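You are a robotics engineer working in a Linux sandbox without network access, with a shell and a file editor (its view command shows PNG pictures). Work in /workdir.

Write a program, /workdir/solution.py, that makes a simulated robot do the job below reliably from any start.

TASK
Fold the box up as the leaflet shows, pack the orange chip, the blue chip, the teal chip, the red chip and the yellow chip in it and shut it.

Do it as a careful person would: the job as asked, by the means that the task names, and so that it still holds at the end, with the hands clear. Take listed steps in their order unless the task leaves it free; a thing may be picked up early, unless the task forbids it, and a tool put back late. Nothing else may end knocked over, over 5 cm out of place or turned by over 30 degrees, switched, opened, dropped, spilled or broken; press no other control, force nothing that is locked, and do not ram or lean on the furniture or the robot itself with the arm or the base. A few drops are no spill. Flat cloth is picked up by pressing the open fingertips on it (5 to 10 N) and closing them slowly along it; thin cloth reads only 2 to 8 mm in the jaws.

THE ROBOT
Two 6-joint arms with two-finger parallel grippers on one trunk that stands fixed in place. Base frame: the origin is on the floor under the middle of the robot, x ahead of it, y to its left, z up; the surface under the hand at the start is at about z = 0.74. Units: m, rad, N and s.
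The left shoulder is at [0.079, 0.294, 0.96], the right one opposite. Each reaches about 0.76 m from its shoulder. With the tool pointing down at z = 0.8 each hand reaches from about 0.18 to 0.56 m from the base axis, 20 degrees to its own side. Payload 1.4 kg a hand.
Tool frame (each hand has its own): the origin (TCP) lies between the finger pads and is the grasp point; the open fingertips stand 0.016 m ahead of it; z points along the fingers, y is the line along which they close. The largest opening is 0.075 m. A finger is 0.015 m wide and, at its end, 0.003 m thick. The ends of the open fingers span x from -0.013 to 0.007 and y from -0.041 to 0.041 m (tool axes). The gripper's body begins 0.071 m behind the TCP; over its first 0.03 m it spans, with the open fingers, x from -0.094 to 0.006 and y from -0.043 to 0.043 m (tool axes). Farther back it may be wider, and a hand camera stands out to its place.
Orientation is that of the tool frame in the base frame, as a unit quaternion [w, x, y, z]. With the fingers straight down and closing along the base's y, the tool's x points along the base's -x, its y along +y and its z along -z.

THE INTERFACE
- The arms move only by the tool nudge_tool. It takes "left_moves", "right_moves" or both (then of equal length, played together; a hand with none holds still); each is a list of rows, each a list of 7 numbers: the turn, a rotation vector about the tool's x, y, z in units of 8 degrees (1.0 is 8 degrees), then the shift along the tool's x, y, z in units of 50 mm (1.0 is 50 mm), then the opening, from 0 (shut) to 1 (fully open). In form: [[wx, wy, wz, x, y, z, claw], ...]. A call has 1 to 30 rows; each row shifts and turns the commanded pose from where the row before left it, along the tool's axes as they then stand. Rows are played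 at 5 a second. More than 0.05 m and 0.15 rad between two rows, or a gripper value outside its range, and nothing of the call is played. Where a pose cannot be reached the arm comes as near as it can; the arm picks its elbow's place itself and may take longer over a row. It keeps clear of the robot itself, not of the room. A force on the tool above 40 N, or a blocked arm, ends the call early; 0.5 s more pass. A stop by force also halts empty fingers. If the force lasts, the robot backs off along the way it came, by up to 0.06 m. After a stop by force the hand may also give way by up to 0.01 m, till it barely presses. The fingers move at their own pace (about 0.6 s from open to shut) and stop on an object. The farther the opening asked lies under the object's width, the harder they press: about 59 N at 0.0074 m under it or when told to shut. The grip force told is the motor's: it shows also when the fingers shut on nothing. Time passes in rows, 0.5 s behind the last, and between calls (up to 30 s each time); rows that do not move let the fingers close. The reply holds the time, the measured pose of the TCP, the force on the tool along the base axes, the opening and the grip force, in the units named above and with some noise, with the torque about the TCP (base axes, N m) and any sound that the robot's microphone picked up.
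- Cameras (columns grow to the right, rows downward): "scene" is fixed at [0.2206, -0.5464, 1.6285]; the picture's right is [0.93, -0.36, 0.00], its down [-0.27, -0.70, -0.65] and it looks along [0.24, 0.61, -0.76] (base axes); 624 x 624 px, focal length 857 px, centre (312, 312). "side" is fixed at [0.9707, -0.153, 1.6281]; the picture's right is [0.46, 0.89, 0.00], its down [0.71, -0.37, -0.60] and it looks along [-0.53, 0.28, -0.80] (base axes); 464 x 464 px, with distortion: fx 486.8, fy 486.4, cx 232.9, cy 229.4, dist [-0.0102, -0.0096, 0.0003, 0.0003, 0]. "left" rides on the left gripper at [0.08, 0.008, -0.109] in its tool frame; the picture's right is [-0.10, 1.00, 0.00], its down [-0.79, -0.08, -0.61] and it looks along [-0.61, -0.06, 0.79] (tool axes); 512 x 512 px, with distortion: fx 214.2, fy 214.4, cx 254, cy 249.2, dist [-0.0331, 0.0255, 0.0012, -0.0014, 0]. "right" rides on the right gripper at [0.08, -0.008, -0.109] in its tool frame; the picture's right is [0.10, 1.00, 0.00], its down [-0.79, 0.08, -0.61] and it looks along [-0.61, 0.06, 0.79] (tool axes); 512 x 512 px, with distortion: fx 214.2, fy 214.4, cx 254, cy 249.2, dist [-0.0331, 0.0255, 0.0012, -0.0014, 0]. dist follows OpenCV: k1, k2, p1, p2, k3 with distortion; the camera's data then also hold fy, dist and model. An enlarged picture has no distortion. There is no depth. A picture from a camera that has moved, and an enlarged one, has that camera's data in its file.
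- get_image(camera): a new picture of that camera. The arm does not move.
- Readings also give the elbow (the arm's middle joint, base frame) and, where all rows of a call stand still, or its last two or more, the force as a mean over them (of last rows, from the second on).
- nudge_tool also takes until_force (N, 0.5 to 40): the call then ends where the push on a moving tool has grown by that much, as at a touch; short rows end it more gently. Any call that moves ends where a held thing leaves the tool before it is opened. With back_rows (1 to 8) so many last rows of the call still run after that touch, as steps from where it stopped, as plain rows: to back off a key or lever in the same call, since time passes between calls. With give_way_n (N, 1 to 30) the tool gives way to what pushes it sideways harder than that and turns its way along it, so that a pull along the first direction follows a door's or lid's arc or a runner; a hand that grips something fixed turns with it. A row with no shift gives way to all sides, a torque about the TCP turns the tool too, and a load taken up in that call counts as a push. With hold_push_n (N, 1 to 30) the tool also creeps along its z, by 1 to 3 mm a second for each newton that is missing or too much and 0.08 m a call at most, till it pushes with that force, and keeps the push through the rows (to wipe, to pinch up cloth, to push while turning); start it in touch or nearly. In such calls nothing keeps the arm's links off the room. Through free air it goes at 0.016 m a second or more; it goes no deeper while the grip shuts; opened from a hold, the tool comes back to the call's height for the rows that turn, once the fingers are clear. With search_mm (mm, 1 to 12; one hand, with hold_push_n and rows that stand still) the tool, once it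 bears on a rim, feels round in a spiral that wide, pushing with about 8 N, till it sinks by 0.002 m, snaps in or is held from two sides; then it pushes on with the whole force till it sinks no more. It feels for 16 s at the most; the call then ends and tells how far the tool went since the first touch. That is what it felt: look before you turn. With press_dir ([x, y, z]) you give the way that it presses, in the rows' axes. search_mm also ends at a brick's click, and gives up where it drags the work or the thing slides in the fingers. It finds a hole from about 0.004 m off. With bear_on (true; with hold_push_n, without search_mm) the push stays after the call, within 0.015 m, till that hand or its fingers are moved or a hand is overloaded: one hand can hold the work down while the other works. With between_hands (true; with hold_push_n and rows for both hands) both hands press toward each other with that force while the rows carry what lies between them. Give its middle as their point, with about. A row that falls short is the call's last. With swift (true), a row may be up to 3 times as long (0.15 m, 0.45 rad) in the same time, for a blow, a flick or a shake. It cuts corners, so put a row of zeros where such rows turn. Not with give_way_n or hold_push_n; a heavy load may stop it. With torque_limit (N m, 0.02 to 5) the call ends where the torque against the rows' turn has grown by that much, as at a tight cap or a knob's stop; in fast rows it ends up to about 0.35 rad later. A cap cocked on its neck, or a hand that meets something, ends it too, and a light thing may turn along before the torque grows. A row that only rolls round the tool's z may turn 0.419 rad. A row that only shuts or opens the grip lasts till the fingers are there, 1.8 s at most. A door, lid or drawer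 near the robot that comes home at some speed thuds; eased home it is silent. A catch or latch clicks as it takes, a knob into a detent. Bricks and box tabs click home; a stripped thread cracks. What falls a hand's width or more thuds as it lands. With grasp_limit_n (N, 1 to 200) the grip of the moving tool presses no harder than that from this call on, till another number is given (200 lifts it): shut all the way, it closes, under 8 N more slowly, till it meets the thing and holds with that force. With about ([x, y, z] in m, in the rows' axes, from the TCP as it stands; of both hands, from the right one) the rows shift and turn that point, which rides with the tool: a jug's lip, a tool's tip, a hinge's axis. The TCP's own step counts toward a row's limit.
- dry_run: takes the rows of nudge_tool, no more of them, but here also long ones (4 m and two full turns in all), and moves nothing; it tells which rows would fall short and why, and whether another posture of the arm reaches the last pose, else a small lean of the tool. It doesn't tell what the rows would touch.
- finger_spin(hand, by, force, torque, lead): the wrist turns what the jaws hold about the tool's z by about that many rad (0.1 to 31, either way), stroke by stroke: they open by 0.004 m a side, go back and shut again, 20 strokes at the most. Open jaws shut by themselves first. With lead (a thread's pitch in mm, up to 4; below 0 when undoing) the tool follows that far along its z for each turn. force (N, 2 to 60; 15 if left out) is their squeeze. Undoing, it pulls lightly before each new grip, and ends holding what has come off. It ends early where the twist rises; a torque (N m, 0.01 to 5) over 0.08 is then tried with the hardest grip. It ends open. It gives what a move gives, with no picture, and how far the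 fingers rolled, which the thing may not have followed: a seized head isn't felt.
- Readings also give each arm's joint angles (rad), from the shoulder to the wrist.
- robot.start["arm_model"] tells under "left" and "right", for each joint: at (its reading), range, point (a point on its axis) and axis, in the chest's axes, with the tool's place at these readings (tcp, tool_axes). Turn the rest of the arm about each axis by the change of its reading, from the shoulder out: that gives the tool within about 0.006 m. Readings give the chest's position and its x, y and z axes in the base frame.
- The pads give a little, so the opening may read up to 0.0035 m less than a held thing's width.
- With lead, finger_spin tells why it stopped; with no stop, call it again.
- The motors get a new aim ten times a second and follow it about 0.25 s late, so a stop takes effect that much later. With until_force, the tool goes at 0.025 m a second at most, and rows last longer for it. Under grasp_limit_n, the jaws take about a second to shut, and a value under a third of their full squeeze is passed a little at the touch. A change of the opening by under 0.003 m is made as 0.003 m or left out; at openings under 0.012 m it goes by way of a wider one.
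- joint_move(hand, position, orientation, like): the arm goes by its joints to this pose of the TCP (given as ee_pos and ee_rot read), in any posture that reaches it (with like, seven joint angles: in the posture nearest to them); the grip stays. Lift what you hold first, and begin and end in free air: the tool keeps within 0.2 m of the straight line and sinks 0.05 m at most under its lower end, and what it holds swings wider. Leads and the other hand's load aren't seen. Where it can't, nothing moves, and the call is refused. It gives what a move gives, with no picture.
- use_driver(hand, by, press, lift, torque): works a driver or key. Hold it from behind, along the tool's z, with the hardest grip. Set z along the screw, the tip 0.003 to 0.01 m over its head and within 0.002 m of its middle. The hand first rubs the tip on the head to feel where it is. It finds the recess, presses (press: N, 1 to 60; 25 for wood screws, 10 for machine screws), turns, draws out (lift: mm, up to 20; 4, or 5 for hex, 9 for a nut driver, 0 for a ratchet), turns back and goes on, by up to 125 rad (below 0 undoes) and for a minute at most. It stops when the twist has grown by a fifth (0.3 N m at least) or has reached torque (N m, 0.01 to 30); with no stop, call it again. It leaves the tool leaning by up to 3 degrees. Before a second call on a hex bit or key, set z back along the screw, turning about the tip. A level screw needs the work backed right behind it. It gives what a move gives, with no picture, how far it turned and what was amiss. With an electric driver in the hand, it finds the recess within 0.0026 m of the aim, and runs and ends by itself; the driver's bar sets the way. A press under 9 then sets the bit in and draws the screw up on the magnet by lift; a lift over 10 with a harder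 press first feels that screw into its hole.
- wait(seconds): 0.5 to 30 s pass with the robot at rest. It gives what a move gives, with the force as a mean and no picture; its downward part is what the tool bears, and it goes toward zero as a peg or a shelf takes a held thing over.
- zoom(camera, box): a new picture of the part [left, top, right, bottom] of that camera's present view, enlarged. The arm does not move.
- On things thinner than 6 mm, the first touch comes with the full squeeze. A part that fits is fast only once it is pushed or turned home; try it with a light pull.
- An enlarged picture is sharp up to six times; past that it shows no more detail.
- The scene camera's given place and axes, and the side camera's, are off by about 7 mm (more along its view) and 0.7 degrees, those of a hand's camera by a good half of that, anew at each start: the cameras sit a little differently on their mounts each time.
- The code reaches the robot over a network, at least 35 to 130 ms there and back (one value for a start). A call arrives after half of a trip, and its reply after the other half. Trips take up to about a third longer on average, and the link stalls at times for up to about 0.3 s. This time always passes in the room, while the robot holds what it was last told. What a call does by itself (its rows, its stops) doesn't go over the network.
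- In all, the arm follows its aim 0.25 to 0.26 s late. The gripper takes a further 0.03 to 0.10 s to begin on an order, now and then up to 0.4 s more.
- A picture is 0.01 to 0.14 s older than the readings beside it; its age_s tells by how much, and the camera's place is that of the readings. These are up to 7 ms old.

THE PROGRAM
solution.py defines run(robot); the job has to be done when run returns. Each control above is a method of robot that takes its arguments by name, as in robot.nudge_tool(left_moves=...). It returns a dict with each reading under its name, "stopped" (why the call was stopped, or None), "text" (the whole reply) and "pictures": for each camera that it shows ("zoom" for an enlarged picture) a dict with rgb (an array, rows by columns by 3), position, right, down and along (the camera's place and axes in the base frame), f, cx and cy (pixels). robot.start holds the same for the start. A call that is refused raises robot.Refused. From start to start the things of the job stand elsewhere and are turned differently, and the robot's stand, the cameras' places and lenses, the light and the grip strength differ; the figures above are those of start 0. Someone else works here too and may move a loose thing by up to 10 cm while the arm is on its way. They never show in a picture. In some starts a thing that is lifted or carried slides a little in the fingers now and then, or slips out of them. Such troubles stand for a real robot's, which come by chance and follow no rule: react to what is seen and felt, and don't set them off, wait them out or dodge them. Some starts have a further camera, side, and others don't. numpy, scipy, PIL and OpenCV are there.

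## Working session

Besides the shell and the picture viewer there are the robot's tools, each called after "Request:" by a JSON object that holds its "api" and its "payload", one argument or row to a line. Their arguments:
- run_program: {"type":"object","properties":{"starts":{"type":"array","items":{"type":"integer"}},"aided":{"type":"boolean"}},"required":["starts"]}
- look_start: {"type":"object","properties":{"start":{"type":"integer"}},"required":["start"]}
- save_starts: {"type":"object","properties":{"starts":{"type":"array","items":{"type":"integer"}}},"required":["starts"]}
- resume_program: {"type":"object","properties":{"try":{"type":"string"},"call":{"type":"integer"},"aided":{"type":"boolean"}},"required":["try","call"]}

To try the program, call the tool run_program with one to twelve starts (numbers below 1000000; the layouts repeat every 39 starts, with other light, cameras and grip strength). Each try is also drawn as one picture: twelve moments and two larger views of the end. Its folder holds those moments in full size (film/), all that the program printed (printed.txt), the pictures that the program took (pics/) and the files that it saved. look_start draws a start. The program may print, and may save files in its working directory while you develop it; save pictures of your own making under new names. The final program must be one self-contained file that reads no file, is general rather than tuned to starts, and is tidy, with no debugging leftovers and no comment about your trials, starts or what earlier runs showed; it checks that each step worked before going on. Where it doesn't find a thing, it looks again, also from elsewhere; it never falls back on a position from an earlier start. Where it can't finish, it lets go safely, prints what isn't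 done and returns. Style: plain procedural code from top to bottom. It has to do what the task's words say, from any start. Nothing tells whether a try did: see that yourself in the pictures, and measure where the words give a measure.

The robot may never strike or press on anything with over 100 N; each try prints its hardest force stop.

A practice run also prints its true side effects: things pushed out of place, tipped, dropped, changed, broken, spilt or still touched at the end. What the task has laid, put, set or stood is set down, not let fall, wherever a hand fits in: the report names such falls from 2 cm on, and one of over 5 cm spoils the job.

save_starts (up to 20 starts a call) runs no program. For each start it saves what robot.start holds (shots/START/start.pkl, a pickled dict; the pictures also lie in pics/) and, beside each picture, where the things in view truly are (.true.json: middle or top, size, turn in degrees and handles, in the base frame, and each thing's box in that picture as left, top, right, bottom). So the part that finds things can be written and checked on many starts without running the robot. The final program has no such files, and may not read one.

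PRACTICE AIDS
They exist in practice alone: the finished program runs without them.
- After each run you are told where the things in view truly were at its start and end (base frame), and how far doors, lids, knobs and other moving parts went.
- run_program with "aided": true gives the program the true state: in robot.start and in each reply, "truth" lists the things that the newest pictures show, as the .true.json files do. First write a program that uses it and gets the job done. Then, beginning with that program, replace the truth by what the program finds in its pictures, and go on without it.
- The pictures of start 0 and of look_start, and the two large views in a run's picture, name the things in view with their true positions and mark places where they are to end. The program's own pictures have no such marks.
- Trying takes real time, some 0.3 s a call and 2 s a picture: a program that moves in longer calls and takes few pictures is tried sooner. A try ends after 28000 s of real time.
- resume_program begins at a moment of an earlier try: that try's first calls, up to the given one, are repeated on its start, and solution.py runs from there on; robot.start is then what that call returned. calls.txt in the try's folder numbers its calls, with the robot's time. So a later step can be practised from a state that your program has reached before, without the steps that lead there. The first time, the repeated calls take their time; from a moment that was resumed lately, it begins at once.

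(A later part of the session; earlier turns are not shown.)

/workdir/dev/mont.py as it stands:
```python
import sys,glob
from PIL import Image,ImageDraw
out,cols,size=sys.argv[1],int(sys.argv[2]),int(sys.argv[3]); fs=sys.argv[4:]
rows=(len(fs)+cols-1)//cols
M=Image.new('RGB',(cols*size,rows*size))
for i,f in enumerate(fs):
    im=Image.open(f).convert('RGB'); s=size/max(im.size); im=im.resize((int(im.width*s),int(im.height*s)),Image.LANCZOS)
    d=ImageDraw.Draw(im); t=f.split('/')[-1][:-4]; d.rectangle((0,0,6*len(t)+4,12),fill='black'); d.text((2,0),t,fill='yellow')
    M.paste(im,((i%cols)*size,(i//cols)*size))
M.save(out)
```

```bash
cd /workdir/dev; cat base.py kin.py mv.py
```

```text
import math
import numpy as np
import cv2
from scipy.spatial.transform import Rotation

TABLE = 0.74
CARD = 0.003
UP = np.array([0.0, 0.0, 1.0])


def unit(v):
    v = np.asarray(v, float)
    return v / np.linalg.norm(v)


def turn(vec):
    return cv2.Rodrigues(np.asarray(vec, float))[0]


def turn_of(R):
    return Rotation.from_matrix(R).as_rotvec()


def frame(R=np.eye(3), p=(0, 0, 0)):
    T = np.eye(4)
    T[:3, :3], T[:3, 3] = R, p
    return T


def inverse(T):
    return frame(T[:3, :3].T, -T[:3, :3].T @ T[:3, 3])


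def apply(T, pts):
    return np.asarray(pts, float) @ T[:3, :3].T + T[:3, 3]


def hinge(point, axis, angle):
    R = turn(np.asarray(axis, float) * angle)
    return frame(R, point - R @ point)


def flat_pose(x, y, yaw, z=TABLE + CARD / 2):
    return frame(turn(UP * yaw), (x, y, z))


def read_pose(reply, hand):
    w, x, y, z = reply[hand + "_ee_rot"]
    return frame(Rotation.from_quat([x, y, z, w]).as_matrix(), reply[hand + "_ee_pos"])


def make_panels():
    """name: (parent, point on the crease, crease axis, outline); the flat blank in m, x right, y to the lid."""
    def whole(half):
        return half + [(-x, y) for x, y in half[::-1]]
    panels = {
        "base": (None, (0, 0), (1, 0), whole([(96.5, -69), (96.5, 69)])),
        "front": ("base", (0, -69), (-1, 0), whole([(97.9, -114.2), (97.9, -76), (96.5, -69)])),
        "top": ("front", (0, -114.2), (-1, 0), whole([(93.3, -120.9), (93.6, -114.2)])),
        "inner": ("top", (0, -120.9), (-1, 0), whole([(35.2, -162.5), (37, -165.5), (68.8, -165.5), (70.6, -162.5),
                                                      (90.9, -162.5), (93.3, -120.9)])),
        "back": ("base", (0, 69), (1, 0), whole([(96.5, 69), (96.5, 114)])),
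        "lid": ("back", (0, 114), (1, 0), whole([(92.5, 114), (92.5, 242.2)])),
        "flap": ("lid", (0, 242.2), (1, 0), whole([(87.3, 242.2), (75.8, 278.8)])),
    }
    for tag, s in (("R", 1), ("L", -1)):
        def own(pts):
            return [(s * x, y) for x, y in pts][::s]
        panels["side" + tag] = ("base", (s * 96.5, 0), (0, -s), own([(96.5, -65.8), (141.5, -65.8), (141.5, 65.8), (96.5, 65.8)]))
        panels["fear" + tag] = ("side" + tag, (0, -65.6), (-1, 0),
                                own([(99.8, -123.4), (129.4, -123.4), (139.4, -103.8), (139.4, -65.6), (99.8, -65.6)]))
        panels["bear" + tag] = ("side" + tag, (0, 65.6), (1, 0),
                                own([(99.8, 65.6), (139.6, 65.6), (139.6, 98.1), (129.6, 117.9), (99.8, 117.9)]))
        panels["wing" + tag] = ("lid", (s * 92.3, 0), (0, -s),
                                own([(92.3, 120.2), (99, 121.7), (106.5, 127), (114.1, 135), (129.3, 162.1), (129.3, 221.1), (92.3, 235.5)]))
    return {n: (par, np.r_[pt, 0] / 1000, np.r_[ax, 0.0], np.array(poly) / 1000) for n, (par, pt, ax, poly) in panels.items()}


PANELS = make_panels()
CREASES = [n for n in PANELS if n != "base"]
SLOTS = [np.array([(s * 34.7, -64.2), (s * 71.6, -64.2), (s * 71.6, -59.8), (s * 34.7, -59.8)][::-s]) / 1000 for s in (1, -1)]


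def panel_frames(pose, angles):
    """For each panel, the map from flat-blank coordinates to the base frame."""
    out = {}
    for name, (parent, point, axis, _) in PANELS.items():
        out[name] = pose if parent is None else out[parent] @ hinge(point, axis, angles.get(name, 0.0))
    return out


def camera_pose(pic):
    R = np.array([pic["right"], pic["down"], pic["along"]], float).T
    u, _, vt = np.linalg.svd(R)
    return frame(u @ vt, pic["position"])


def project(pic, pts):
    """Pixel (column, row) of points given in the camera's own axes."""
    z = np.maximum(pts[..., 2], 1e-3)
    x, y = pts[..., 0] / z, pts[..., 1] / z
    if "dist" in pic:
        k1, k2, p1, p2, k3 = pic["dist"]
        x, y = np.clip(x, -2, 2), np.clip(y, -2, 2)
        r2 = x * x + y * y
        g = 1 + r2 * (k1 + r2 * (k2 + r2 * k3))
        x, y = x * g + 2 * p1 * x * y + p2 * (r2 + 2 * x * x), y * g + p1 * (r2 + 2 * y * y) + 2 * p2 * x * y
    return np.stack([pic["cx"] - 0.5 + pic["f"] * x, pic["cy"] - 0.5 + pic.get("fy", pic["f"]) * y], -1)


def arm_pose(model, q):
    """Tool pose in the chest's axes for seven joint readings, and each joint's present point and axis."""
    T, joints = np.eye(4), []
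    for at, point, axis, angle in zip(model["at"], model["point"], model["axis"], q):
        point, axis = np.array(point), np.array(axis)
        if axis.any():
            axis = unit(axis)
            joints.append((apply(T, point), T[:3, :3] @ axis))
            T = T @ hinge(point, axis, angle - at)
    u, _, vt = np.linalg.svd(np.array(model["tool_axes"]).T)
    return T @ frame(u @ vt, model["tcp"]), joints


def tool_axes(heading, pitch=0.0, lean=0.0):
    """Fingers down with the camera looking toward heading; pitch swings the tips that way, lean to its left."""
    down = np.array([[-1.0, 0, 0], [0, 1, 0], [0, 0, -1]])
    return turn(UP * heading) @ turn([lean, 0, 0]) @ turn([0, -pitch, 0]) @ down
D = math.radians
SHOULDER = {"left": np.array([0.06, 0.3, 0.96]), "right": np.array([0.06, -0.3, 0.96])}
LOW = np.array([-2.55, -1.5, 0.12, -1.52, 0.06, -2.04])
HIGH = np.array([2.55, 2.03, 3.03, 1.52, 3.08, 2.04])
# The arm at joint angles HOME, from its shoulder: a point on each axis, the axis, and the tool.
HOME = np.array([0, 0, 1, 1, 1, 0]) * math.pi / 2
JOINTS = np.array([[[0, 0, 0], [0, 0, -1]], [[0.02, 0, 0], [0, 1, 0]], [[0.02, 0, 0.264], [0, 1, 0]],
                   [[0.265, 0, 0.324], [0, 1, 0]], [[0.265, 0, 0.25], [1, 0, 0]], [[0.265, 0, 0.25], [0, 0, 1]]])
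TOOL = frame(np.diag([-1.0, 1, -1]), (0.221, 0, 0.0837))


def fk(hand, q):
    """Tool pose for six joint angles, and each joint's present point and axis."""
    T, joints = frame(p=SHOULDER[hand]), []
    for (point, axis), angle in zip(JOINTS, q - HOME):
        joints.append((apply(T, point), T[:3, :3] @ axis))
        T = T @ hinge(point, axis, angle)
    return T @ TOOL, joints


def ik(hand, T):
    """Joint angles for a tool pose, elbow up; None where it is too far."""
    w = apply(T, (-0.044, 0, -0.1663)) - SHOULDER[hand]
    az = math.atan2(w[1], w[0])
    R = turn(UP * -az) @ T[:3, :3]
    pitch, lean = math.atan2(R[0, 2], -R[2, 2]), math.asin(np.clip(R[1, 2], -1, 1))
    x, z = math.hypot(w[0], w[1]) - 0.02 - 0.074 * math.sin(pitch), w[2] + 0.074 * math.cos(pitch)
    upper, fore, kink = 0.264, math.hypot(0.245, 0.06), math.atan2(0.06, 0.245)
    c = (x * x + z * z - upper ** 2 - fore ** 2) / (2 * upper * fore)
    if abs(c) >= 1:
        return None
    bend = math.acos(c)
    q2 = math.atan2(x, z) - math.atan2(fore * math.sin(bend), upper + fore * math.cos(bend))
    rest = turn([-lean, 0, 0]) @ turn([0, pitch, 0]) @ R
    return np.array([-az, q2, bend + kink, math.pi - pitch - q2 - bend - kink, math.pi / 2 + lean, math.atan2(-rest[0, 1], rest[1, 1])])
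import pickle, os, re
S = {}
IDX = [0, 1, 3, 4, 5, 6]
CHEST = frame(p=(0, 0, 0.96))
SAG = np.radians([0, 0.04, 0.1, 0.6, 0.4, 0])
def log(*a):
    with open("log.txt", "a") as f: print(*a, file=f)

def setup(robot):
    n = os.getcwd().split("start")[-1]
    cal = pickle.load(open(f"/workdir/dev/cal{n}.pkl", "rb"))
    st = robot.start
    S.update(robot=robot, last=st, model=cal["model"], off=cal["off"], shift=cal["shift"], mount=cal["mount"], fixed=cal["fixed"], aim={h: read_pose(st, h) for h in ("left", "right")},
             claw={h: float(np.clip(st[h+"_finger_gap"]/0.075 if st[h+"_grip_force"]<5 else 0,0,1)) for h in ("left", "right")}, log=[])
    S["trim"] = {h: np.zeros(6) for h in S["aim"]}; S["bias"] = {h: np.zeros(6) for h in S["aim"]}
    if st["time"] > 0:
        for h in S["aim"]: sync(h)
    if "own" not in cal: S["off"]["right"] = S["off"]["right"] * [-1, 1, 1, 1, -1, -1]

def sag(T, J):
    masses = [(1.47, (J[1][0] + J[2][0]) / 2, 2), (0.98, (J[2][0] + J[3][0]) / 2, 3), (0.87, J[4][0], 4), (0.7, apply(T, [-.04, 0, -.1]), 6)]
    m = np.array([sum(w * (p - p0) for w, p, k in masses if j < k) for j, (p0, a) in enumerate(J)]); a = np.array([a for p, a in J])
    return SAG * -9.81 * (a[:, 0] * m[:, 1] - a[:, 1] * m[:, 0])

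def true_pose(hand, r=None):
    q = ik(hand, read_pose(r or S["last"], hand))
    bent = SAG / SOFT * (q - ik(hand, S["aim"][hand]) + S["bias"][hand])
    return S["shift"][hand] @ fk(hand, q + S["off"][hand] + sag(*fk(hand, q)) + bent)[0]

SOFT = np.array([.0038, .0035, .005, .06, .057, .1])
def to_aim(hand, T, load=None):
    q = ik(hand, inverse(S["shift"][hand]) @ T)
    if q is None: raise RuntimeError(f"too far {hand} {T[:3, 3].round(3)}")
    A, J = fk(hand, q)
    give = 0 if load is None else (SOFT + SAG) * [np.cross(apply(A, load[1]) - p, load[0]) @ a for p, a in J]
    q = q - S["off"][hand] - sag(A, J) - give + S["trim"][hand]
    if (q < LOW).any() or (q > HIGH).any(): raise RuntimeError(f"out of reach {hand} {T[:3, 3].round(3)} {q.round(2)}")
    return fk(hand, q)[0]

def rows_to(hand, a, b, c0, c1, step, swing):
    qa, qb = ik(hand, a), ik(hand, b)
    n = max(1, math.ceil(np.linalg.norm(b[:3, 3] - a[:3, 3]) / step), math.ceil(np.linalg.norm(turn_of(a[:3, :3].T @ b[:3, :3])) / swing))
    if n > 3 and qa is not None: n = max(n, math.ceil(abs(qb - qa).max() / swing))
    while True:
        Ts = [frame(fk(hand, qa + (qb - qa) * t)[0][:3, :3], a[:3, 3] + (b[:3, 3] - a[:3, 3]) * t) for t in np.arange(1, n + 1) / n]
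        if all(np.linalg.norm(turn_of(p[:3, :3].T @ q[:3, :3])) < .148 for p, q in zip([a] + Ts, Ts)): break
        n += 1
    return [(T, c0 + (c1 - c0) * (k + 1) / n) for k, T in enumerate(Ts)]

class Blocked(Exception):
    """A move ended early."""

def move(hand, poses, gap=None, load=None, step=0.03, swing=0.12, **kw):
    if isinstance(poses, np.ndarray): poses = [poses]
    claws = [g / .075 for g in gap] if isinstance(gap, (list, tuple, np.ndarray)) else [S["claw"][hand] if gap is None else gap / .075] * len(poses)
    path, a, c = [], S["aim"][hand], claws[0]
    for b, c1, ld in zip(poses, claws, load if isinstance(load, list) else [load] * len(poses)):
        b = to_aim(hand, b, ld)
        path += rows_to(hand, a, b, c, c1, step, swing); a, c = b, c1
    S.setdefault("goal", {})[hand] = poses[-1]
    while path:
        rows, a = [], S["aim"][hand]
        for b, c in path[:30]:
            d = inverse(a) @ b
            rows.append([*map(float, turn_of(d[:3, :3]) / math.radians(8)), *map(float, d[:3, 3] / 0.05), float(np.clip(c,0,1))]); a = b
        r = S["last"] = S["robot"].nudge_tool(**{hand + "_moves": rows}, **kw)
        S["aim"][hand], S["claw"][hand] = a, float(np.clip(c,0,1))
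        note = " ".join(l for l in r["text"].split("\n") if l and not re.match(r"(stops so|time|left_|right_|chest|truth|\w+ joints allow)", l))
        if note: log("   >", note[:120])
        if r["stopped"] and "held thing" in r["stopped"]:
            S["aim"][hand] = a = read_pose(r, hand); path = path[int(re.search(r"row (\d+)", r["stopped"])[1]) - 1:]
            path = rows_to(hand, a, path[0][0], path[0][1], path[0][1], step, swing) + path[1:]; continue
        if r["stopped"] or "out of reach" in r["text"]:
            S["aim"][hand] = read_pose(r, hand); S["claw"][hand] = min(r[hand + "_finger_gap"] / .075, 1); S["stops"] = S.get("stops", 0) + 1
            if S["stops"] > 6: raise RuntimeError("too many stops")
            raise Blocked(r["stopped"])
        path = path[30:]
    return r

def settle(hand, T, gap=None):
    """Go to T in free air and trim away what the joints' friction leaves of the error."""
    S["trim"][hand] = S["bias"][hand]; r = move(hand, [T] * 2, gap)
    S["trim"][hand] = e = np.clip(ik(hand, S["aim"][hand]) - ik(hand, read_pose(r, hand)), -.03, .03)
    S["bias"][hand] = .7 * S["bias"][hand] + .3 * e

def correct(hand, gain=.7):
    e = ik(hand, inverse(S["shift"][hand]) @ S["goal"][hand]) - ik(hand, inverse(S["shift"][hand]) @ true_pose(hand))
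    cap = np.array([.02, .02, .025, .12, .12, .05]); S["trim"][hand] = np.clip(S["trim"][hand] + gain * e, -cap, cap)

def sync(hand):
    r = S["last"]; q = r[hand + "_ee_rot"]
    S["robot"].joint_move(hand=hand, position=r[hand + "_ee_pos"], orientation=q, like=r[hand + "_joint angles"])

def snap(cam, tag=""):
    r = S["robot"].get_image(camera=cam)
    S["log"].append(dict(tag=tag, cam=cam, pic=r["pictures"][cam], state={k: v for k, v in S["last"].items() if k != "pictures"}, truth=r.get("truth")))
    return r["pictures"][cam]

def zoom_on(cam, P, half):
    p = S["fixed"][cam]
    c = apply(inverse(camera_pose(p)), P); u, v = project(p, c); h = max(p["f"] * half / c[2], 20); n = p["rgb"].shape[0]
    u, v = np.clip([u, v], h, n - h)
    return S["robot"].zoom(camera=cam, box=[int(u - h), int(v - h), int(u + h), int(v + h)])

def zoom_hand(hand, box=(130, 110, 380, 360)):
    return S["robot"].zoom(camera=hand, box=list(box))

def dump():
    pickle.dump(dict(log=S["log"], start=S["robot"].start), open("log.pkl", "wb"))

def true_box(r):
    b = [t for t in r["truth"] if t["name"] == "box"][0]
    return flat_pose(*b["centre"][:2], math.radians(b["yaw"]))

def tell(tag, hand="left", r=None):
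    T = true_pose(hand); r0 = S["last"]; r = r or r0
    parts = " ".join(f'{t["name"][4:].replace("left ","L").replace("right ","R").replace(" ","")}={t["now"]:.0f}' for t in sorted(r.get("truth", []), key=lambda t: t["name"]) if "now" in t and abs(t["now"]) > .5 and not any(k in t["name"] for k in S.get("mute", ())))
    b = [f'box {t["centre"]} {t["yaw"]:.0f} tilt {t["tilt"]}' for t in r.get("truth", []) if t["name"] == "box"]
    G = S.get("goal", {}).get(hand, T)
    log(tag, f'{r0["time"]}s', "err", np.round((T[:3, 3] - G[:3, 3]) * 1000, 1), np.degrees(turn_of(T[:3,:3]@G[:3,:3].T)).round(0), "F", np.round(r0.get(hand + "_mean force", r0[hand + "_contact_force"]),0), "gap", round(r0[hand + "_finger_gap"]*1000,1), r0[hand+"_grip_force"], r0["stopped"] or "", parts, *b, *[l for l in r0["text"].split("\n") if "sound" in l or "hear" in l])
```

```bash
cd /workdir/dev; cat g.py; cat e5.py e6.py; cat v.sh b.sh
```

```text
TIP = 0.016
def lifted(T, dz): return frame(T[:3, :3], T[:3, 3] + [0, 0, dz])
def back(T, d): return T @ frame(p=(0, 0, -d))
def wrap(a): return (a + math.pi) % (2 * math.pi) - math.pi
def yaw_of(B): return math.atan2(B[1, 0], B[0, 0])
ANG = {}
def angle(name):
    for t in S["last"]["truth"]:
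        if "now" in t: ANG[t["name"][4:]] = t["now"]
    return ANG.get(name, float("nan"))
def box():
    for t in S["last"]["truth"]:
        if t["name"] == "box": S["box"] = flat_pose(*t["centre"][:2], math.radians(t["yaw"])); S["tilt"] = t["tilt"]
    return S["box"]
def peek(P, half=.05, cam="side"):
    S["last"] = dict(S["last"], truth=zoom_on(cam, P, half)["truth"])
def show(hand="left", box=(130, 90, 380, 340)):
    p = zoom_hand(hand, box); keep(p["pictures"]["zoom"]["rgb"]); S["last"] = dict(S["last"], truth=p["truth"])
def keep(rgb):
    S["shown"] = S.get("shown", 0) + 1; cv2.imwrite(f"s{S['shown']:02d}.png", rgb[..., ::-1])
def err(h="left"):
    T, G = true_pose(h), S["goal"][h]; d = inverse(G) @ T
    return f"e{apply(d, (0, 0, TIP)).round(4) * 1000 - (0, 0, 16)}{np.degrees(turn_of(d[:3, :3])).round(0)}".replace(". ", " ").replace("  ", " ")
def crease(B, x, y, out): return B @ frame(turn(UP * D(out)), (x, y, 0))
def radial(p, h="left"): return math.atan2(p[1] - (.3 if h == "left" else -.3), p[0] - .06)
def best_side(C, h="left"): return 1 if math.sin(radial(C[:3, 3], h) - yaw_of(C)) > 0 else -1
def astride(C, side, d, psi, g, dz=0):
    """Inner fingertip d inside the crease on the card, hand rolled inward by psi."""
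    R = turn([0, -psi, 0]) @ tool_axes(side * math.pi / 2)
    return C @ frame(R, np.array([-d + g / 2 * math.cos(psi), 0, CARD / 2 + dz + g / 2 * math.sin(psi)]) - R[:, 2] * TIP)
def st(name, h="left"):
    r = S["last"]; box()
    return f'{angle(name):.0f}/g{r[h + "_finger_gap"]*1000:.0f}/G{r[h + "_grip_force"]:.0f}/N{r[h + "_contact_force"][2]:.0f}' + (f'/tilt{S["tilt"]}' if S["tilt"] else "")
def slide(goal, at=(0, .03, 0), h="left", N=12):
    B = box(); p0, p1 = apply(B, at), apply(goal, at)
    hd = (radial(p0) + radial(p1)) / 2; way = unit(p1 - p0)
    def pose(t, dz=0): return frame(tool_axes(hd), p0 + (p1 - p0) * t + UP * (CARD / 2 + TIP + dz))
    move(h, pose(0, .04), .07); settle(h, pose(0, .008)); tip = (.004, 0, TIP)
    move(h, [pose(0, -.001)] * 2); move(h, [pose(0)] * 2 + [pose(t) for t in np.linspace(0, 1, 6)] + [pose(1)] * 2, load=[(N * UP, tip)] * 2 + [(N * UP - .4 * N * way, tip)] * 8, step=.012, swing=.06)
    move(h, [pose(1), pose(1, .05)]); B = box(); log("box", B[:2, 3], math.degrees(yaw_of(B)))
def place_box(x, y, at=(0, .03, 0)):
    for k in range(3):
        B = box(); dp = np.array([x, y]) - B[:2, 3]
        if np.linalg.norm(dp) < .025: return
        slide(flat_pose(*(B[:2, 3] + 1.15 * dp), yaw_of(B)), at)
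def inner_tip(s, g, N, share=1): return (N * UP, (.004, s * g * (share - .5), TIP))
def hover(h, T, g=None, height=.085):
    """Rise to the travelling height and go over T."""
    now = true_pose(h); z = TABLE + TIP + height
    move(h, [lifted(now, max(0, z - now[2, 3]))]); move(h, lifted(T, max(0, z - T[2, 3])), g)
def shifted(T, v): return frame(T[:3, :3], T[:3, 3] + v)
def land(h, T, g, clear, load, wide=np.zeros(3)):
    W = shifted(T, wide); hover(h, W, g)
    if wide.any(): move(h, lifted(W, .012), step=.02)
    settle(h, lifted(T, .007))
    move(h, [lifted(T, -.001)] * 2 + [T] * 3, load=[None] * 2 + [(load[0] * k, load[1]) for k in (.5, 1, 1)])
def retreat(h):
    move(h, true_pose(h), min(S["last"][h + "_finger_gap"] + .012, .075), grasp_limit_n=200); hover(h, true_pose(h))
def leave(h, C, s, d, psi, N):
    gs = np.linspace(S["last"][h + "_finger_gap"], .075, 5)[1:]
    move(h, [astride(C, s, d, psi, g) for g in gs] + [astride(C, s, d, psi / 2, .075, .008), astride(C, s, d, 0, .075, .03), astride(C, s, d, 0, .075, .085)], [*gs, .075, .075, .075],
         [inner_tip(s, g, N * k) for g, k in zip(gs, (.8, .6, .4, .2))] + [None] * 3, grasp_limit_n=200)
def roll(name, C, L, th, goal, h="left", N=14, G=7.9, hold=15, dmax=.03, thick=.0025, top=35, more=.5):
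    s = best_side(C); out = []; th = D(th); span = max(L * math.cos(th), 0) + .0015 * math.sin(th); height = L * math.sin(th); low = height < .008
    d = min(.066 - span, .018 if height < .002 else dmax); g = min(d + span + (.007 if low else .014), .075); psi0 = -CARD / g
    G = G if height < .015 else 6; share = .55 if low else .8; both = inner_tip(s, g, N, share)
    def firm(psi): return N * (1 + more * math.sin(psi))
    land(h, astride(C, s, d, psi0, g), g, 0, both, C[:3, 0] * .01 * (height > .002)); out.append(st(name))
    gs = np.linspace(g, d + span - (.005 if low else .003), 4)[1:]
    move(h, [astride(C, s, d - max(d + span - x, 0) * low, psi0, x) for x in gs], gs, both, **({} if low else dict(grasp_limit_n=G))); out.append(st(name))
    d = np.clip(S["last"][h + "_finger_gap"] - span, d - .006, d); depth = height - (span + d) * math.sin(psi0)
    def gap(psi): return d * math.cos(psi) + math.sqrt(max(L * L - (depth + d * math.sin(psi)) ** 2, (.6 * L) ** 2))
    psi = D(24 if height < .002 else top if height < .018 else top + 5)
    free = depth + d * math.sin(psi) > .7 * L
    if low: move(h, [astride(C, s, d, psi0, gap(psi0))] * 3, gap(psi0) - .006, both, grasp_limit_n=G); out.append("set " + st(name))
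    part = np.r_[psi0, np.linspace(psi0 + D(2), psi, int((psi - psi0) / (.07 if low else .1)) + 1)]
    move(h, [astride(C, s, d, p, gap(p)) for p in part], [gap(p) - .006 for p in part], [both] + [inner_tip(s, gap(p), firm(p)) for p in part[1:]], grasp_limit_n=G, swing=.145); out.append(f"rolled {gap(psi) * 1000:.0f} " + st(name))
    free = free and S["last"][h + "_grip_force"] < 3.5 and S["last"][h + "_finger_gap"] > gap(psi) - .01; N = firm(psi)
    if free:
        a = D(goal) - psi; g = S["last"][h + "_finger_gap"]
        end = min(g, (d * math.sin(D(goal)) + thick) / math.sin(a) if a > math.pi / 2 else d * math.cos(psi) + L * math.cos(a))
        gs = np.r_[np.linspace(g, end, max(int((g - end) / .0032), 1) + 1)[1:], end]
        move(h, [astride(C, s, d, psi, x) for x in gs], gs, [inner_tip(s, x, N) for x in gs], grasp_limit_n=10); out.append(f"d{d*1000:.0f} end{end*1000:.0f}:" + st(name))
        S["last"] = S["robot"].wait(seconds=hold); out.append("held " + st(name))
    leave(h, C, s, d, psi, N); log("roll", name, *out, "rest", angle(name), box()[:2, 3].round(3))
    return free
def curl(name, place, L, want, goal, bend=None, **kw):
    for k in range(9):
        C = crease(box(), *place); peek(C[:3, 3]); th = bend() if bend else angle(name)
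        if th >= want: return
        try:
            if th < 55: roll(name, C, L, th, min(goal, 135), hold=3 if want > 80 else 15, **kw)
            elif roll(name, C, L, th, goal, dmax=L + .006, top=17, **kw): goal += 6
        except Blocked: retreat("left")
def feasible(h, T):
    q = ik(h, T)
    return -9 if q is None else min((q - LOW).min(), (HIGH - q).min())
def carry(x, y, yaw, h="left", sides=(1, -1)):
    B, goal = box(), flat_pose(x, y, D(yaw)); options = []
    for s in sides:
        name = "right side" if s > 0 else "left side"; peek(apply(B, (s * .1, 0, .02))); th = angle(name)
        if th < 60: continue
        for k in (1, -1):
            G = frame(turn([0, s * (math.pi / 2 - D(th)), 0]), (s * .0965, 0, 0)) @ frame(tool_axes(k * math.pi / 2), (0, 0, .034))
            options.append((min(feasible(h, P @ G) - 3 * abs(np.linalg.norm(((P @ G)[:3, 3] - SHOULDER[h])[:2]) - .35) for P in (B, goal)), G))
    G = max(options, key=lambda o: o[0])[1]
    hover(h, B @ G, .04); settle(h, lifted(B @ G, .04)); move(h, B @ G); move(h, [B @ G] * 3, 0, grasp_limit_n=20)
    dy = wrap(D(yaw) - yaw_of(B)); n = max(2, int(abs(dy) / .2))
    path = [lifted(flat_pose(*(B[:2, 3] + (goal[:2, 3] - B[:2, 3]) * t), yaw_of(B) + dy * t) @ G, .004) for t in np.linspace(0, 1, n + 1)]
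    move(h, path + [goal @ G] * 2, step=.015, swing=.08); g = S["last"][h + "_finger_gap"]
    move(h, [goal @ G] * 2, .04, grasp_limit_n=200); hover(h, goal @ G); B = box(); log("carried", g, B[:2, 3], round(math.degrees(yaw_of(B))))
def sweep(s, t, anchor, path, hold, h="left", N=11):
    name = ("right" if s > 0 else "left") + (" back" if t > 0 else " front") + " ear"; side = name.split()[0] + " side"
    B = box(); H = np.array([s * .0965, t * .0656, 0]); out = []
    def at(a, r): return apply(B, H + r * np.array([-s * math.sin(D(a)), t * math.cos(D(a)), 0]))
    A = at(anchor, .066 if t < 0 else .060)
    def pose(a, r, psi=D(5), dz=0):
        v = at(a, r) - A; g = np.linalg.norm(v) / math.cos(psi)
        return astride(frame(turn(UP * math.atan2(v[1], v[0])), A), s * t, 0, psi, g, dz) @ frame(p=(-.007, 0, 0)), g
    peek(at(0, 0), .03)
    T, g = pose(*path[0], D(1.5)); land(h, T, g, .055, inner_tip(s * t, g, N), T[:3, 1] * np.sign(T[:3, 1] @ (T[:3, 3] - A)) * .012 * (path[0][0] < 0)); out.append(st(name) + err())
    pts = [(1 - u) * np.array(p) + u * np.array(q) for p, q in zip(path, path[1:]) for u in np.arange(0, 1, .2)] + [path[-1]] * 2
    Ts, gs = zip(*[pose(*p) for p in pts])
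    move(h, Ts, gs, [inner_tip(s * t, g, N) for g in gs]); out.append(st(name) + f" side {angle(side):.0f}" + err())
    S["last"] = S["robot"].wait(seconds=hold); out.append(st(name))
    Ts, gs = zip(*[pose(*p) for p in pts[:-1][::-2]])
    move(h, Ts, gs, [inner_tip(s * t, g, N * .7) for g in gs]); out.append(f"back {angle(name):.0f} {angle(side):.0f}"); hover(h, Ts[-1]); peek(at(0, 0), .05)
    log("sweep", name, *out, "rest", angle(name), angle(side), box()[:2, 3].round(3))
def ear(s, t):
    sweep(s, t, 56, [(-33, .032), (15, .025), (80, .022)], 2)
    sweep(s, t, 98, [(min(angle(("right" if s > 0 else "left") + (" back" if t > 0 else " front") + " ear") - 35, 20), .03), (90, .024), (140, .03)], 12)
def square_up(k, h="left", N=12):
    name = "right side" if k > 0 else "left side"; C = crease(box(), k * .0965, 0, 90 - 90 * k); peek(C[:3, 3]); s = best_side(C); d = .035; psi = D(4); g = .07
    land(h, astride(C, s, d, psi, g), g, 0, inner_tip(s, g, N)); gs = np.r_[np.linspace(g, d, 8)[1:], d, d]
    move(h, [astride(C, s, d, psi, x) for x in gs], gs, [inner_tip(s, x, N) for x in gs], grasp_limit_n=6); o = st(name); leave(h, C, s, d, psi, N); log("square", o, angle(name))


def way(a): return np.array([math.cos(D(a)), math.sin(D(a))])
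def press(h, P, heading, pitch, lean, N):
    R = tool_axes(heading, pitch, lean); T = frame(R, P - R @ (.005, 0, TIP))
    land(h, T, 0, 0, (N * UP, (.005, 0, TIP)))
def wrap_wall(h="right"):
    B = box(); C = crease(B, 0, -.069, -90); peek(C[:3, 3]); s = best_side(C, h); top = angle("wall top")
    press("left", apply(B, (-.01, .025, CARD / 2)), yaw_of(B), D(10), D(-33), 15); tell("anchor")
    def pose(x, z, psi, g, *_):
        R = turn([0, -D(psi), 0]) @ tool_axes(s * math.pi / 2, D(30))
        return C @ frame(R, np.array([x - g / 2 * math.cos(D(psi)), 0, z - g / 2 * math.sin(D(psi))]) - R @ (.005, 0, TIP))
    def go(keys, n, tag, fb=0):
        for key in keys:
            p, q = np.array(S["key"]), np.array((*key, 0, 0)[:6]); S["key"] = q
            for j in range(max(fb, 1)):
                pts = [p + (q - p) * (j + u) / max(fb, 1) for u in np.arange(0, n + 1) / n]
                move(h, [pose(*p) for p in pts[1:] + pts[-1:]], [p[3] for p in pts], [(C[:3, :3] @ (p[4], 0, p[5]), (.005, -s * p[3] / 2, TIP)) for p in pts[1:] + pts[-1:]])
                T = inverse(C) @ true_pose(h); g = S["last"][h + "_finger_gap"]
                if tag: log(tag, (pts[-1][:2] * 1000).round(), "O", (apply(T, (.005, -s * g / 2, TIP))[::2] * 1000).round(), "I", (apply(T, (.005, s * g / 2, TIP))[::2] * 1000).round(), "F", (C[:3, :3].T @ spring(h))[::2].round(), *[round(angle(n)) for n in ("front wall", "wall top", "inner wall", "left front ear", "right front ear", "left side")], S["last"][h + "_grip_force"])
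                if fb: correct(h, .6)
        if tag: show(h, (110, 90, 400, 380))
    def pair(O, I): v = np.array(O) - I; return (*O, math.degrees(math.atan2(v[1], v[0])), np.linalg.norm(v))
    k = S["key"] = (.068, .008, -25, .075, 0, 0)
    hover(h, pose(*k), .075, .12); settle(h, pose(*k))
    go([(.055, .002, -25, .075), (.0465, .002, -25, .075, 7, 0)], 3, "")
    go([(*(.0465 * way(a + 3)), -25, .075, *(7 * way(a) - 4 * way(a + 90))) for a in (25, 50)], 4, "")
    S["last"] = S["robot"].wait(seconds=3)
    go([(.06, .012, -25, .075), (.054, .005, -35, .066), (.038, .005, -38, .066)], 4, "")
    go([(*(.029 * way(a - 3)), psi, .066, *(-5 * way(a + 90))) for a, psi in ((30, -48), (60, -54))], 2, "", 2)
    go([(.007, .029, -57, .066, 4, -1)], 2, "up", 2)
    go([(.007, .029, -57, .048, 3, -1)], 2, "close", 3)
    go([(*pair((.008, .029), (-.026, .046)), 1, 5)], 2, "press", 4)
    go([(*pair((.006, .023), (-.024, .031)), 1, 4)], 2, "210", 3)
    go([(*pair((.004, .016), (-.018, .018)), 0, 2)], 2, "240", 3)
    go([(.0015, .012, 0, .012)], 2, "270", 2)
    T = pose(.0015, .012, 0, .0097)
    move(h, [T] * 3, 0, grasp_limit_n=30); tell("squeeze", h)
    move(h, [T] * 2, .05, grasp_limit_n=200); hover(h, T); show(h); tell("free", h)
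    move("left", true_pose("left")); hover("left", true_pose("left"))
def spring(h):
    q = ik(h, read_pose(S["last"], h)); T, J = fk(h, q); tau = (q - ik(h, S["aim"][h]) + S["bias"][h]) / SOFT
    p = apply(T, (0, 0, TIP)); M = np.array([np.r_[np.cross(a, p - o), a] for o, a in J])
    w = np.array([1, 1, 1, 5, 5, 5.])
    return np.linalg.lstsq(np.r_[M * w[:, None], np.c_[np.zeros((3, 3)), np.eye(3) * 3]], np.r_[tau * w, 0, 0, 0], rcond=None)[0][:3]
def run(robot):
    setup(robot); box()
    place_box(.345, .25); curl("right side", (.0965, 0, 0), .045, 79, 150)
    carry(.375, .40, -45); curl("left side", (-.0965, 0, 180), .045, 79, 150)
    ear(1, 1); ear(-1, 1)
    carry(.40, .28, 22); ear(1, -1); ear(-1, -1)
    square_up(1); square_up(-1)
    curl("wall top", (0, -.1142, -90), .0483, 62, 135)
    carry(.345, .235, 22)
    peek(box()[:3, 3], .15); log(ANG)
def run(robot):
    setup(robot); B = box(); h = "right"; C = crease(B, 0, -.069, -90); s = best_side(C, h)
    def pose(x, z, psi, g, *_):
        R = turn([0, -D(psi), 0]) @ tool_axes(s * math.pi / 2, D(30))
        return C @ frame(R, np.array([x - g / 2 * math.cos(D(psi)), 0, z - g / 2 * math.sin(D(psi))]) - R @ (.005, 0, TIP))
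    def rep(tag):
        T = inverse(C) @ true_pose(h); g = S["last"][h + "_finger_gap"]
        log(tag, "O", (apply(T, (.005, -s * g / 2, TIP))[::2] * 1000).round(), "I", (apply(T, (.005, s * g / 2, TIP))[::2] * 1000).round(), "F", (C[:3, :3].T @ spring(h))[::2].round(), *[angle(n) for n in ("front wall", "wall top", "inner wall", "left front ear", "right front ear", "left side")], S["last"][h + "_grip_force"])
    move("left", lifted(true_pose("left"), -.012))
    g = .022
    move(h, [pose(.004, .009, 3, g)] * 3, g); rep("low")
    for psi in (3, -2, -7, -12, 2, -4, -10):
        move(h, [pose(.003, .009, psi, S["last"][h + "_finger_gap"])] * 3, 0, grasp_limit_n=40); rep(psi); log(S["last"]["left_finger_gap"], S["last"]["right_finger_gap"], [l for l in S["last"]["text"].split("\n") if "click" in l])
    show("left", (40, 40, 470, 470))
    move(h, [pose(.003, .009, 0, .012)] * 3, .03, grasp_limit_n=200); rep("open"); show("left", (40, 40, 470, 470))
#!/bin/bash
d=$(ls -d /workdir/runs/* | tail -1); echo $d; head -${3:-45} $d/log.txt 2>/dev/null | cut -c1-700; tail -3 $d/printed.txt | cut -c1-300
rm -f /tmp/m.png; f=$(ls $d/s[0-9]*.png 2>/dev/null); [ -n "$f" ] && python3 /workdir/dev/mont.py /tmp/m.png ${1:-4} ${2:-400} $f
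#!/bin/bash
cd /workdir/dev; for f in "$@"; do cat $f.py; echo; echo; done > ../solution.py; python3 -m py_compile ../solution.py
```

```bash
cd /workdir; dev/v.sh 2 500; tail -20 runs/058_start12/calls.txt | cut -c1-250; cat dev/see.py; cat dev/mv0.py dev/e1.py dev/mkcal.py
```

```text
/workdir/runs/058_start12
low O [ 9. 15.] I [-15.  14.] F [2. 6.] 88.9 97.4 60.3 89.5 nan 90.0 8.3
3 O [ 7. 16.] I [-14.  15.] F [3. 6.] 90.7 85.0 75.8 92.3 nan 89.4 35.2
0.0 0.0202 []
-2 O [ 6. 16.] I [-7. 16.] F [3. 5.] 90.6 72.0 97.8 91.2 nan 88.3 30.5
0.0 0.0139 []
-7 O [10. 16.] I [-0. 16.] F [3. 6.] 89.6 70.0 107.6 89.6 nan 88.2 38.8
0.0 0.0099 []
-12 O [12. 15.] I [ 1. 17.] F [3. 6.] 89.5 68.8 107.3 89.6 nan 88.2 46.5
0.0 0.0113 []
2 O [ 9. 15.] I [ 0. 14.] F [4. 7.] 90.6 70.8 109.3 90.0 nan 88.3 35.8
0.0 0.009 []
-4 O [11. 15.] I [ 3. 15.] F [3. 5.] 89.9 70.7 109.4 89.6 nan 88.3 36.6
0.0 0.0086 []
-10 O [14. 14.] I [ 3. 15.] F [3. 5.] 89.7 69.5 109.0 89.6 nan 88.3 45.4
0.0 0.0105 []
open O [11. 12.] I [-19.  13.] F [0. 2.] 89.7 69.7 108.6 89.6 nan 88.3 0.0
315 606.6 s nudge_tool
316 607.4 s nudge_tool
317 609.0 s nudge_tool
318 610.2 s nudge_tool
319 612.2 s nudge_tool
320 612.4 s zoom
321 613.2 s joint_move
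322 614.1 s joint_move
323 614.9 s nudge_tool
324 616.4 s nudge_tool
325 617.6 s nudge_tool
326 619.5 s nudge_tool
327 621.3 s nudge_tool
328 622.5 s nudge_tool
329 624.7 s nudge_tool
330 626.1 s nudge_tool
331 627.4 s nudge_tool
332 627.5 s zoom
333 629.0 s nudge_tool
334 629.1 s zoom
def outline_samples(spacing=0.004):
    """Points along the cut edges and creases of every panel: (panel, x, y, outward x, outward y, is a crease)."""
    names, out = list(PANELS), []
    for k, (name, (parent, point, axis, poly)) in enumerate(PANELS.items()):
        lines = [(point, axis)] if parent else []
        kids = [(p, a, q) for par, p, a, q in PANELS.values() if par == name]
        for ring in [poly] + (SLOTS if name == "base" else []):
            for a, b in zip(ring, np.roll(ring, -1, 0)):
                length = np.linalg.norm(b - a)
                along = (b - a) / length
                n = int(length / spacing + 0.3)
                for t in (np.arange(n) + 0.5) / max(n, 1):
                    p = a + (b - a) * t
                    fold = -1
                    for j, other in enumerate(names):
                        par, pt, ax, q = PANELS[other]
                        if par and (other == name or par == name) and abs(along @ ax[:2]) > 0.99:
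                            d = p - pt[:2]
                            if abs(d[0] * ax[1] - d[1] * ax[0]) < 0.0005 and abs(cv2.pointPolygonTest(np.float32(q * 1000), tuple(p * 1000), True)) < 0.6:
                                fold = j
                    out.append((k, *p, along[1], -along[0], fold))
    return np.array(out)


SAMPLES = outline_samples()
NAMES = list(PANELS)
CHAIN = np.zeros((len(NAMES), len(NAMES)), bool)
for _k, _name in enumerate(NAMES):
    if PANELS[_name][0]:
        CHAIN[_k] = CHAIN[NAMES.index(PANELS[_name][0])]
        CHAIN[_k, _k] = True


def colour_planes(pic):
    """Log brightness and two log colour ratios of a picture."""
    if "planes" not in pic:
        g = np.log(cv2.GaussianBlur(pic["rgb"].astype(np.float32), (0, 0), 0.7) + 8)
        pic["planes"] = np.dstack([g.mean(2), g[..., 2] - g[..., 0], g[..., 1] - g[..., 0]])
    return pic["planes"]


def inside(poly, pts):
    x, y = pts[:, :1], pts[:, 1:2]
    (x0, y0), (x1, y1) = poly.T, np.roll(poly, -1, 0).T
    cross = ((y0 > y) != (y1 > y)) & (x < (x1 - x0) * (y - y0) / (y1 - y0 + 1e-12) + x0)
    return cross.sum(1) % 2 == 1


def sample_grid(img, uv):
    return cv2.remap(img, uv[..., 0].astype(np.float32), uv[..., 1].astype(np.float32), cv2.INTER_LINEAR, borderMode=cv2.BORDER_REPLICATE)


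def fit_flat(pic, cam, box, ranges=(28, 20, 14, 9, 6, 4, 3, 2), prior=(0.1, 0.02)):
    """Camera pose that lays the flat blank's outline on the picture."""
    s = SAMPLES[SAMPLES[:, 5] < 0]
    pts = apply(box, np.c_[s[:, 1:3], np.full(len(s), CARD / 2)])
    out = np.c_[s[:, 3:5], np.zeros(len(s))] @ box[:3, :3].T
    probe = s[:, 1:3] + 0.008 * s[:, 3:5]
    free = ~np.any([inside(p[3], probe) for p in PANELS.values()], 0)
    planes, size, cam0 = colour_planes(pic), pic["rgb"].shape[0], cam
    for reach in ranges:
        c = apply(inverse(cam), pts)
        uv = project(pic, c)
        side = np.cross(UP, out) @ cam[:3, :3]
        t = project(pic, c + 0.001 * side) - uv
        n = np.c_[t[:, 1], -t[:, 0]] / (np.linalg.norm(t, axis=1, keepdims=True) + 1e-9)
        n *= np.sign(np.sum(n * (project(pic, c + 0.001 * out @ cam[:3, :3]) - uv), 1))[:, None]
        ok = (c[:, 2] > 0.03) & (uv.min(1) > 4) & (uv.max(1) < size - 5) & (free | (reach <= 3))
        if ok.sum() < 20:
            return cam, 0, 0
        c, uv, n = c[ok], uv[ok], n[ok]
        w = 3 if reach > 6 else 1
        steps = np.arange(-reach - w, reach + w + 0.1, 0.5)
        prof = sample_grid(planes, uv[:, None] + steps[None, :, None] * n[:, None])
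        k = 2 * w
        cum = np.cumsum(prof, 1)
        inner = (cum[:, k:-k] - prof[:, k:-k] - np.concatenate([np.zeros_like(cum[:, :1]), cum[:, :-2 * k - 1]], 1)) / k
        outer = (cum[:, 2 * k:] - cum[:, k:-k]) / k
        d = inner - outer
        level = np.percentile(planes[::4, ::4, 0], 70)
        score = np.clip(d[..., 1], 0, .35) + (0.5 * np.clip(d[..., 0], 0, .6) if reach <= 6 else 0)
        score = score + 0.02 * (d[..., 1] + d[..., 0])
        score *= inner[..., 0] > level - 0.6
        if reach > 6:
            score *= outer[..., 0] > level - 0.8
        score *= np.exp(-0.5 * (steps[k:-k] / (1.5 * reach)) ** 2)
        best = score.argmax(1)
        off, top = steps[k:-k][best], score.max(1)
        good = top > 0.08
        J = np.stack([np.sum(n * (project(pic, c + 1e-5 * v) - uv), 1) / 1e-5 for v in np.eye(3)], 1)
        J = np.c_[np.cross(J, c), -J]
        x = np.zeros(6)
        e0 = inverse(cam0) @ cam
        e0 = np.r_[turn_of(e0[:3, :3]), e0[:3, 3]]
        P = np.diag(1 / np.repeat(prior, 3) ** 2)
        for scale in (1, 0.6, 0.4, 0.3, 0.25):
            sig = max(scale * reach, 0.6)
            wt = good / (1 + ((off - J @ x) / sig) ** 2) ** 2 / (2 * sig) ** 2
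            x = np.linalg.solve(J.T @ (J * wt[:, None]) + P, J.T @ (wt * off) - P @ e0)
        cam = cam @ frame(turn(x[:3]), x[3:])
    hit = good & (abs(off - J @ x) < 1.0)
    return cam, hit.sum(), ok.sum()
import pickle
S = {}
def setup(robot):
    S.update(robot=robot, last=robot.start, aim={h: read_pose(robot.start, h) for h in ("left", "right")},
             claw={h: (robot.start[h+"_finger_gap"]/0.075 if robot.start[h+"_grip_force"]<5 else 0) for h in ("left", "right")}, log=[])
    for h in S["claw"]: S["claw"][h]=float(np.clip(S["claw"][h],0,1))

def rows_to(a, b, c0, c1, step, swing):
    w = turn_of(a[:3, :3].T @ b[:3, :3])
    n = max(1, math.ceil(np.linalg.norm(b[:3, 3] - a[:3, 3]) / step), math.ceil(np.linalg.norm(w) / swing))
    return [(frame(a[:3, :3] @ turn(w * k / n), a[:3, 3] + (b[:3, 3] - a[:3, 3]) * k / n), c0 + (c1 - c0) * k / n) for k in range(1, n + 1)]

def move(hand, poses, claw=None, step=0.03, swing=0.12, **kw):
    if isinstance(poses, np.ndarray): poses = [poses]
    claws = claw if isinstance(claw, (list, tuple, np.ndarray)) else [S["claw"][hand] if claw is None else claw] * len(poses)
    path, a, c = [], S["aim"][hand], claws[0]
    for b, c1 in zip(poses, claws):
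        path += rows_to(a, b, c, c1, step, swing); a, c = b, c1
    for i in range(0, len(path), 30):
        rows, a = [], S["aim"][hand]
        for b, c in path[i:i + 30]:
            d = inverse(a) @ b
            rows.append([*map(float, turn_of(d[:3, :3]) / math.radians(8)), *map(float, d[:3, 3] / 0.05), float(np.clip(c,0,1))]); a = b
        r = S["last"] = S["robot"].nudge_tool(**{hand + "_moves": rows}, **kw)
        S["aim"][hand], S["claw"][hand] = a, float(np.clip(c,0,1))
        if r["stopped"]:
            S["aim"][hand] = read_pose(r, hand); break
    return r

def snap(cam, tag=""):
    r = S["robot"].get_image(camera=cam)
    S["log"].append(dict(tag=tag, cam=cam, pic=r["pictures"][cam], state={k: v for k, v in S["last"].items() if k != "pictures"}, truth=r.get("truth")))
    return r["pictures"][cam]

def zoom_on(cam, P, half):
    p = S.setdefault("fixed", {}).get(cam) or S["robot"].start["pictures"].get(cam) or S["robot"].get_image(camera=cam)["pictures"][cam]
    S["fixed"][cam] = p
    c = apply(inverse(camera_pose(p)), P); u, v = project(p, c); h = max(p["f"] * half / c[2], 20); n = p["rgb"].shape[0]
    u, v = np.clip([u, v], h, n - h)
    return S["robot"].zoom(camera=cam, box=[int(u - h), int(v - h), int(u + h), int(v + h)])

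def dump():
    pickle.dump(dict(log=S["log"], start=S["robot"].start), open("log.pkl", "wb"))

def true_box(r):
    b = [t for t in r["truth"] if t["name"] == "box"][0]
    return flat_pose(*b["centre"][:2], math.radians(b["yaw"]))

def tell(tag, hand="left"):
    r = S["last"]; T = read_pose(r, hand)
    parts = {t["name"][4:].replace("left ","L").replace("right ","R"): t["now"] for t in r.get("truth", []) if "now" in t and abs(t["now"]) > .5}
    b = [(t["centre"], t["yaw"], t["tilt"]) for t in r.get("truth", []) if t["name"] == "box"]
    print(tag, "t", r["time"], "err", np.round((T[:3, 3] - S["aim"][hand][:3, 3]) * 1000, 1), "z", r[hand+"_ee_pos"][2], "F", r.get(hand + "_mean force", r[hand + "_contact_force"]), "gap", r[hand + "_finger_gap"], r[hand+"_grip_force"], r["stopped"] or "", parts, *b, r.get("sound", ""))
def run(robot):
    setup(robot); B = true_box(robot.start); rng = np.random.default_rng(1); D = math.radians
    move("right", frame(tool_axes(0), (0.3, -0.3, 0.95)))
    for hand in ("left", "right"):
        sh = np.array([0.06, 0.3 if hand == "left" else -0.3])
        for i in range(22):
            for k in range(50):
                p = apply(B, [rng.uniform(-.1, .1), rng.uniform(-.13, .2), rng.uniform(.04, .14)])
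                az = math.atan2(*(p[:2] - sh)[::-1])
                T = frame(tool_axes(az + D(rng.uniform(-90, 90)), D(rng.uniform(-30, 35)), D(rng.uniform(-30, 30))), p)
                d = inverse(S["aim"][hand]) @ T
                if np.linalg.norm(p[:2] - sh) > .52: continue
                r = robot.dry_run(**{hand + "_moves": [[*map(float, turn_of(d[:3, :3]) / D(8)), *map(float, d[:3, 3] / .05), 1]]})
                if "short" not in r["text"]: break
            move(hand, [T, T, T], 1); tell(i, hand); snap(hand)
        move(hand, frame(tool_axes(0), (0.3, sh[1], 0.95)))
    dump()
import sys
for f in 'base mv_old see dbg'.split(): exec(open(f'/workdir/dev/{f}.py').read())
from scipy.optimize import least_squares
run=sys.argv[1]; L=pickle.load(open(f'/workdir/runs/{run}/log.pkl','rb')); st=L['start']; B=true_box(st); S['model']=st['arm_model']
cal=dict(model=st['arm_model'],off={},shift={},mount={},fixed={c:st['pictures'][c] for c in('scene','side')})
for hand in ('left','right'):
    m=st['arm_model'][hand]; M0=inverse(read_pose(st,hand))@camera_pose(st['pictures'][hand]); R=[]
    for e in L['log']:
        if e['cam']!=hand: continue
        c0=camera_pose(e['pic']); c,h,n=fit_flat(e['pic'],c0,B)
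        if h>150: q=ik(hand,c0@inverse(M0),e['state'][hand+'_joint angles'])[0]; R.append((q,sag(m,q),c))
    def f(x):
        out=[]
        for q,g,c in R:
            q2=q.copy(); q2[IDX]+=x[:6]+g; T=CHEST@arm_pose(m,q2)[0]
            Tt=B@frame(turn(UP*x[14]),[x[12],x[13],0])@inverse(B)@c@inverse(frame(turn(x[6:9]),x[9:12])@M0)
            out.append(np.r_[np.degrees(turn_of(Tt[:3,:3]@T[:3,:3].T))*3,(Tt[:3,3]-T[:3,3])*1000])
        return np.r_[np.ravel(out),x[:6]/.05,x[6:9]/.01,x[9:12]/.004,x[12:14]/.01,x[14]/.005]
    s=least_squares(f,np.zeros(15),loss='cauchy'); o=s.fun[:len(R)*6].reshape(-1,6)
    print(hand,'mad deg',np.median(abs(o[:,:3]),0)/3,'mm',np.median(abs(o[:,3:]),0),'off',np.degrees(s.x[:6]),'mnt',np.degrees(s.x[6:9]),s.x[9:12]*1000,s.x[12:]*1000)
    cal['shift'][hand]=inverse(B@frame(turn(UP*s.x[14]),[s.x[12],s.x[13],0])@inverse(B))
    cal['off'][hand]=s.x[:6]; cal['mount'][hand]=frame(turn(s.x[6:9]),s.x[9:12])@M0
pickle.dump(cal,open(f'/workdir/dev/cal{run.split("start")[-1]}.pkl','wb'))
```

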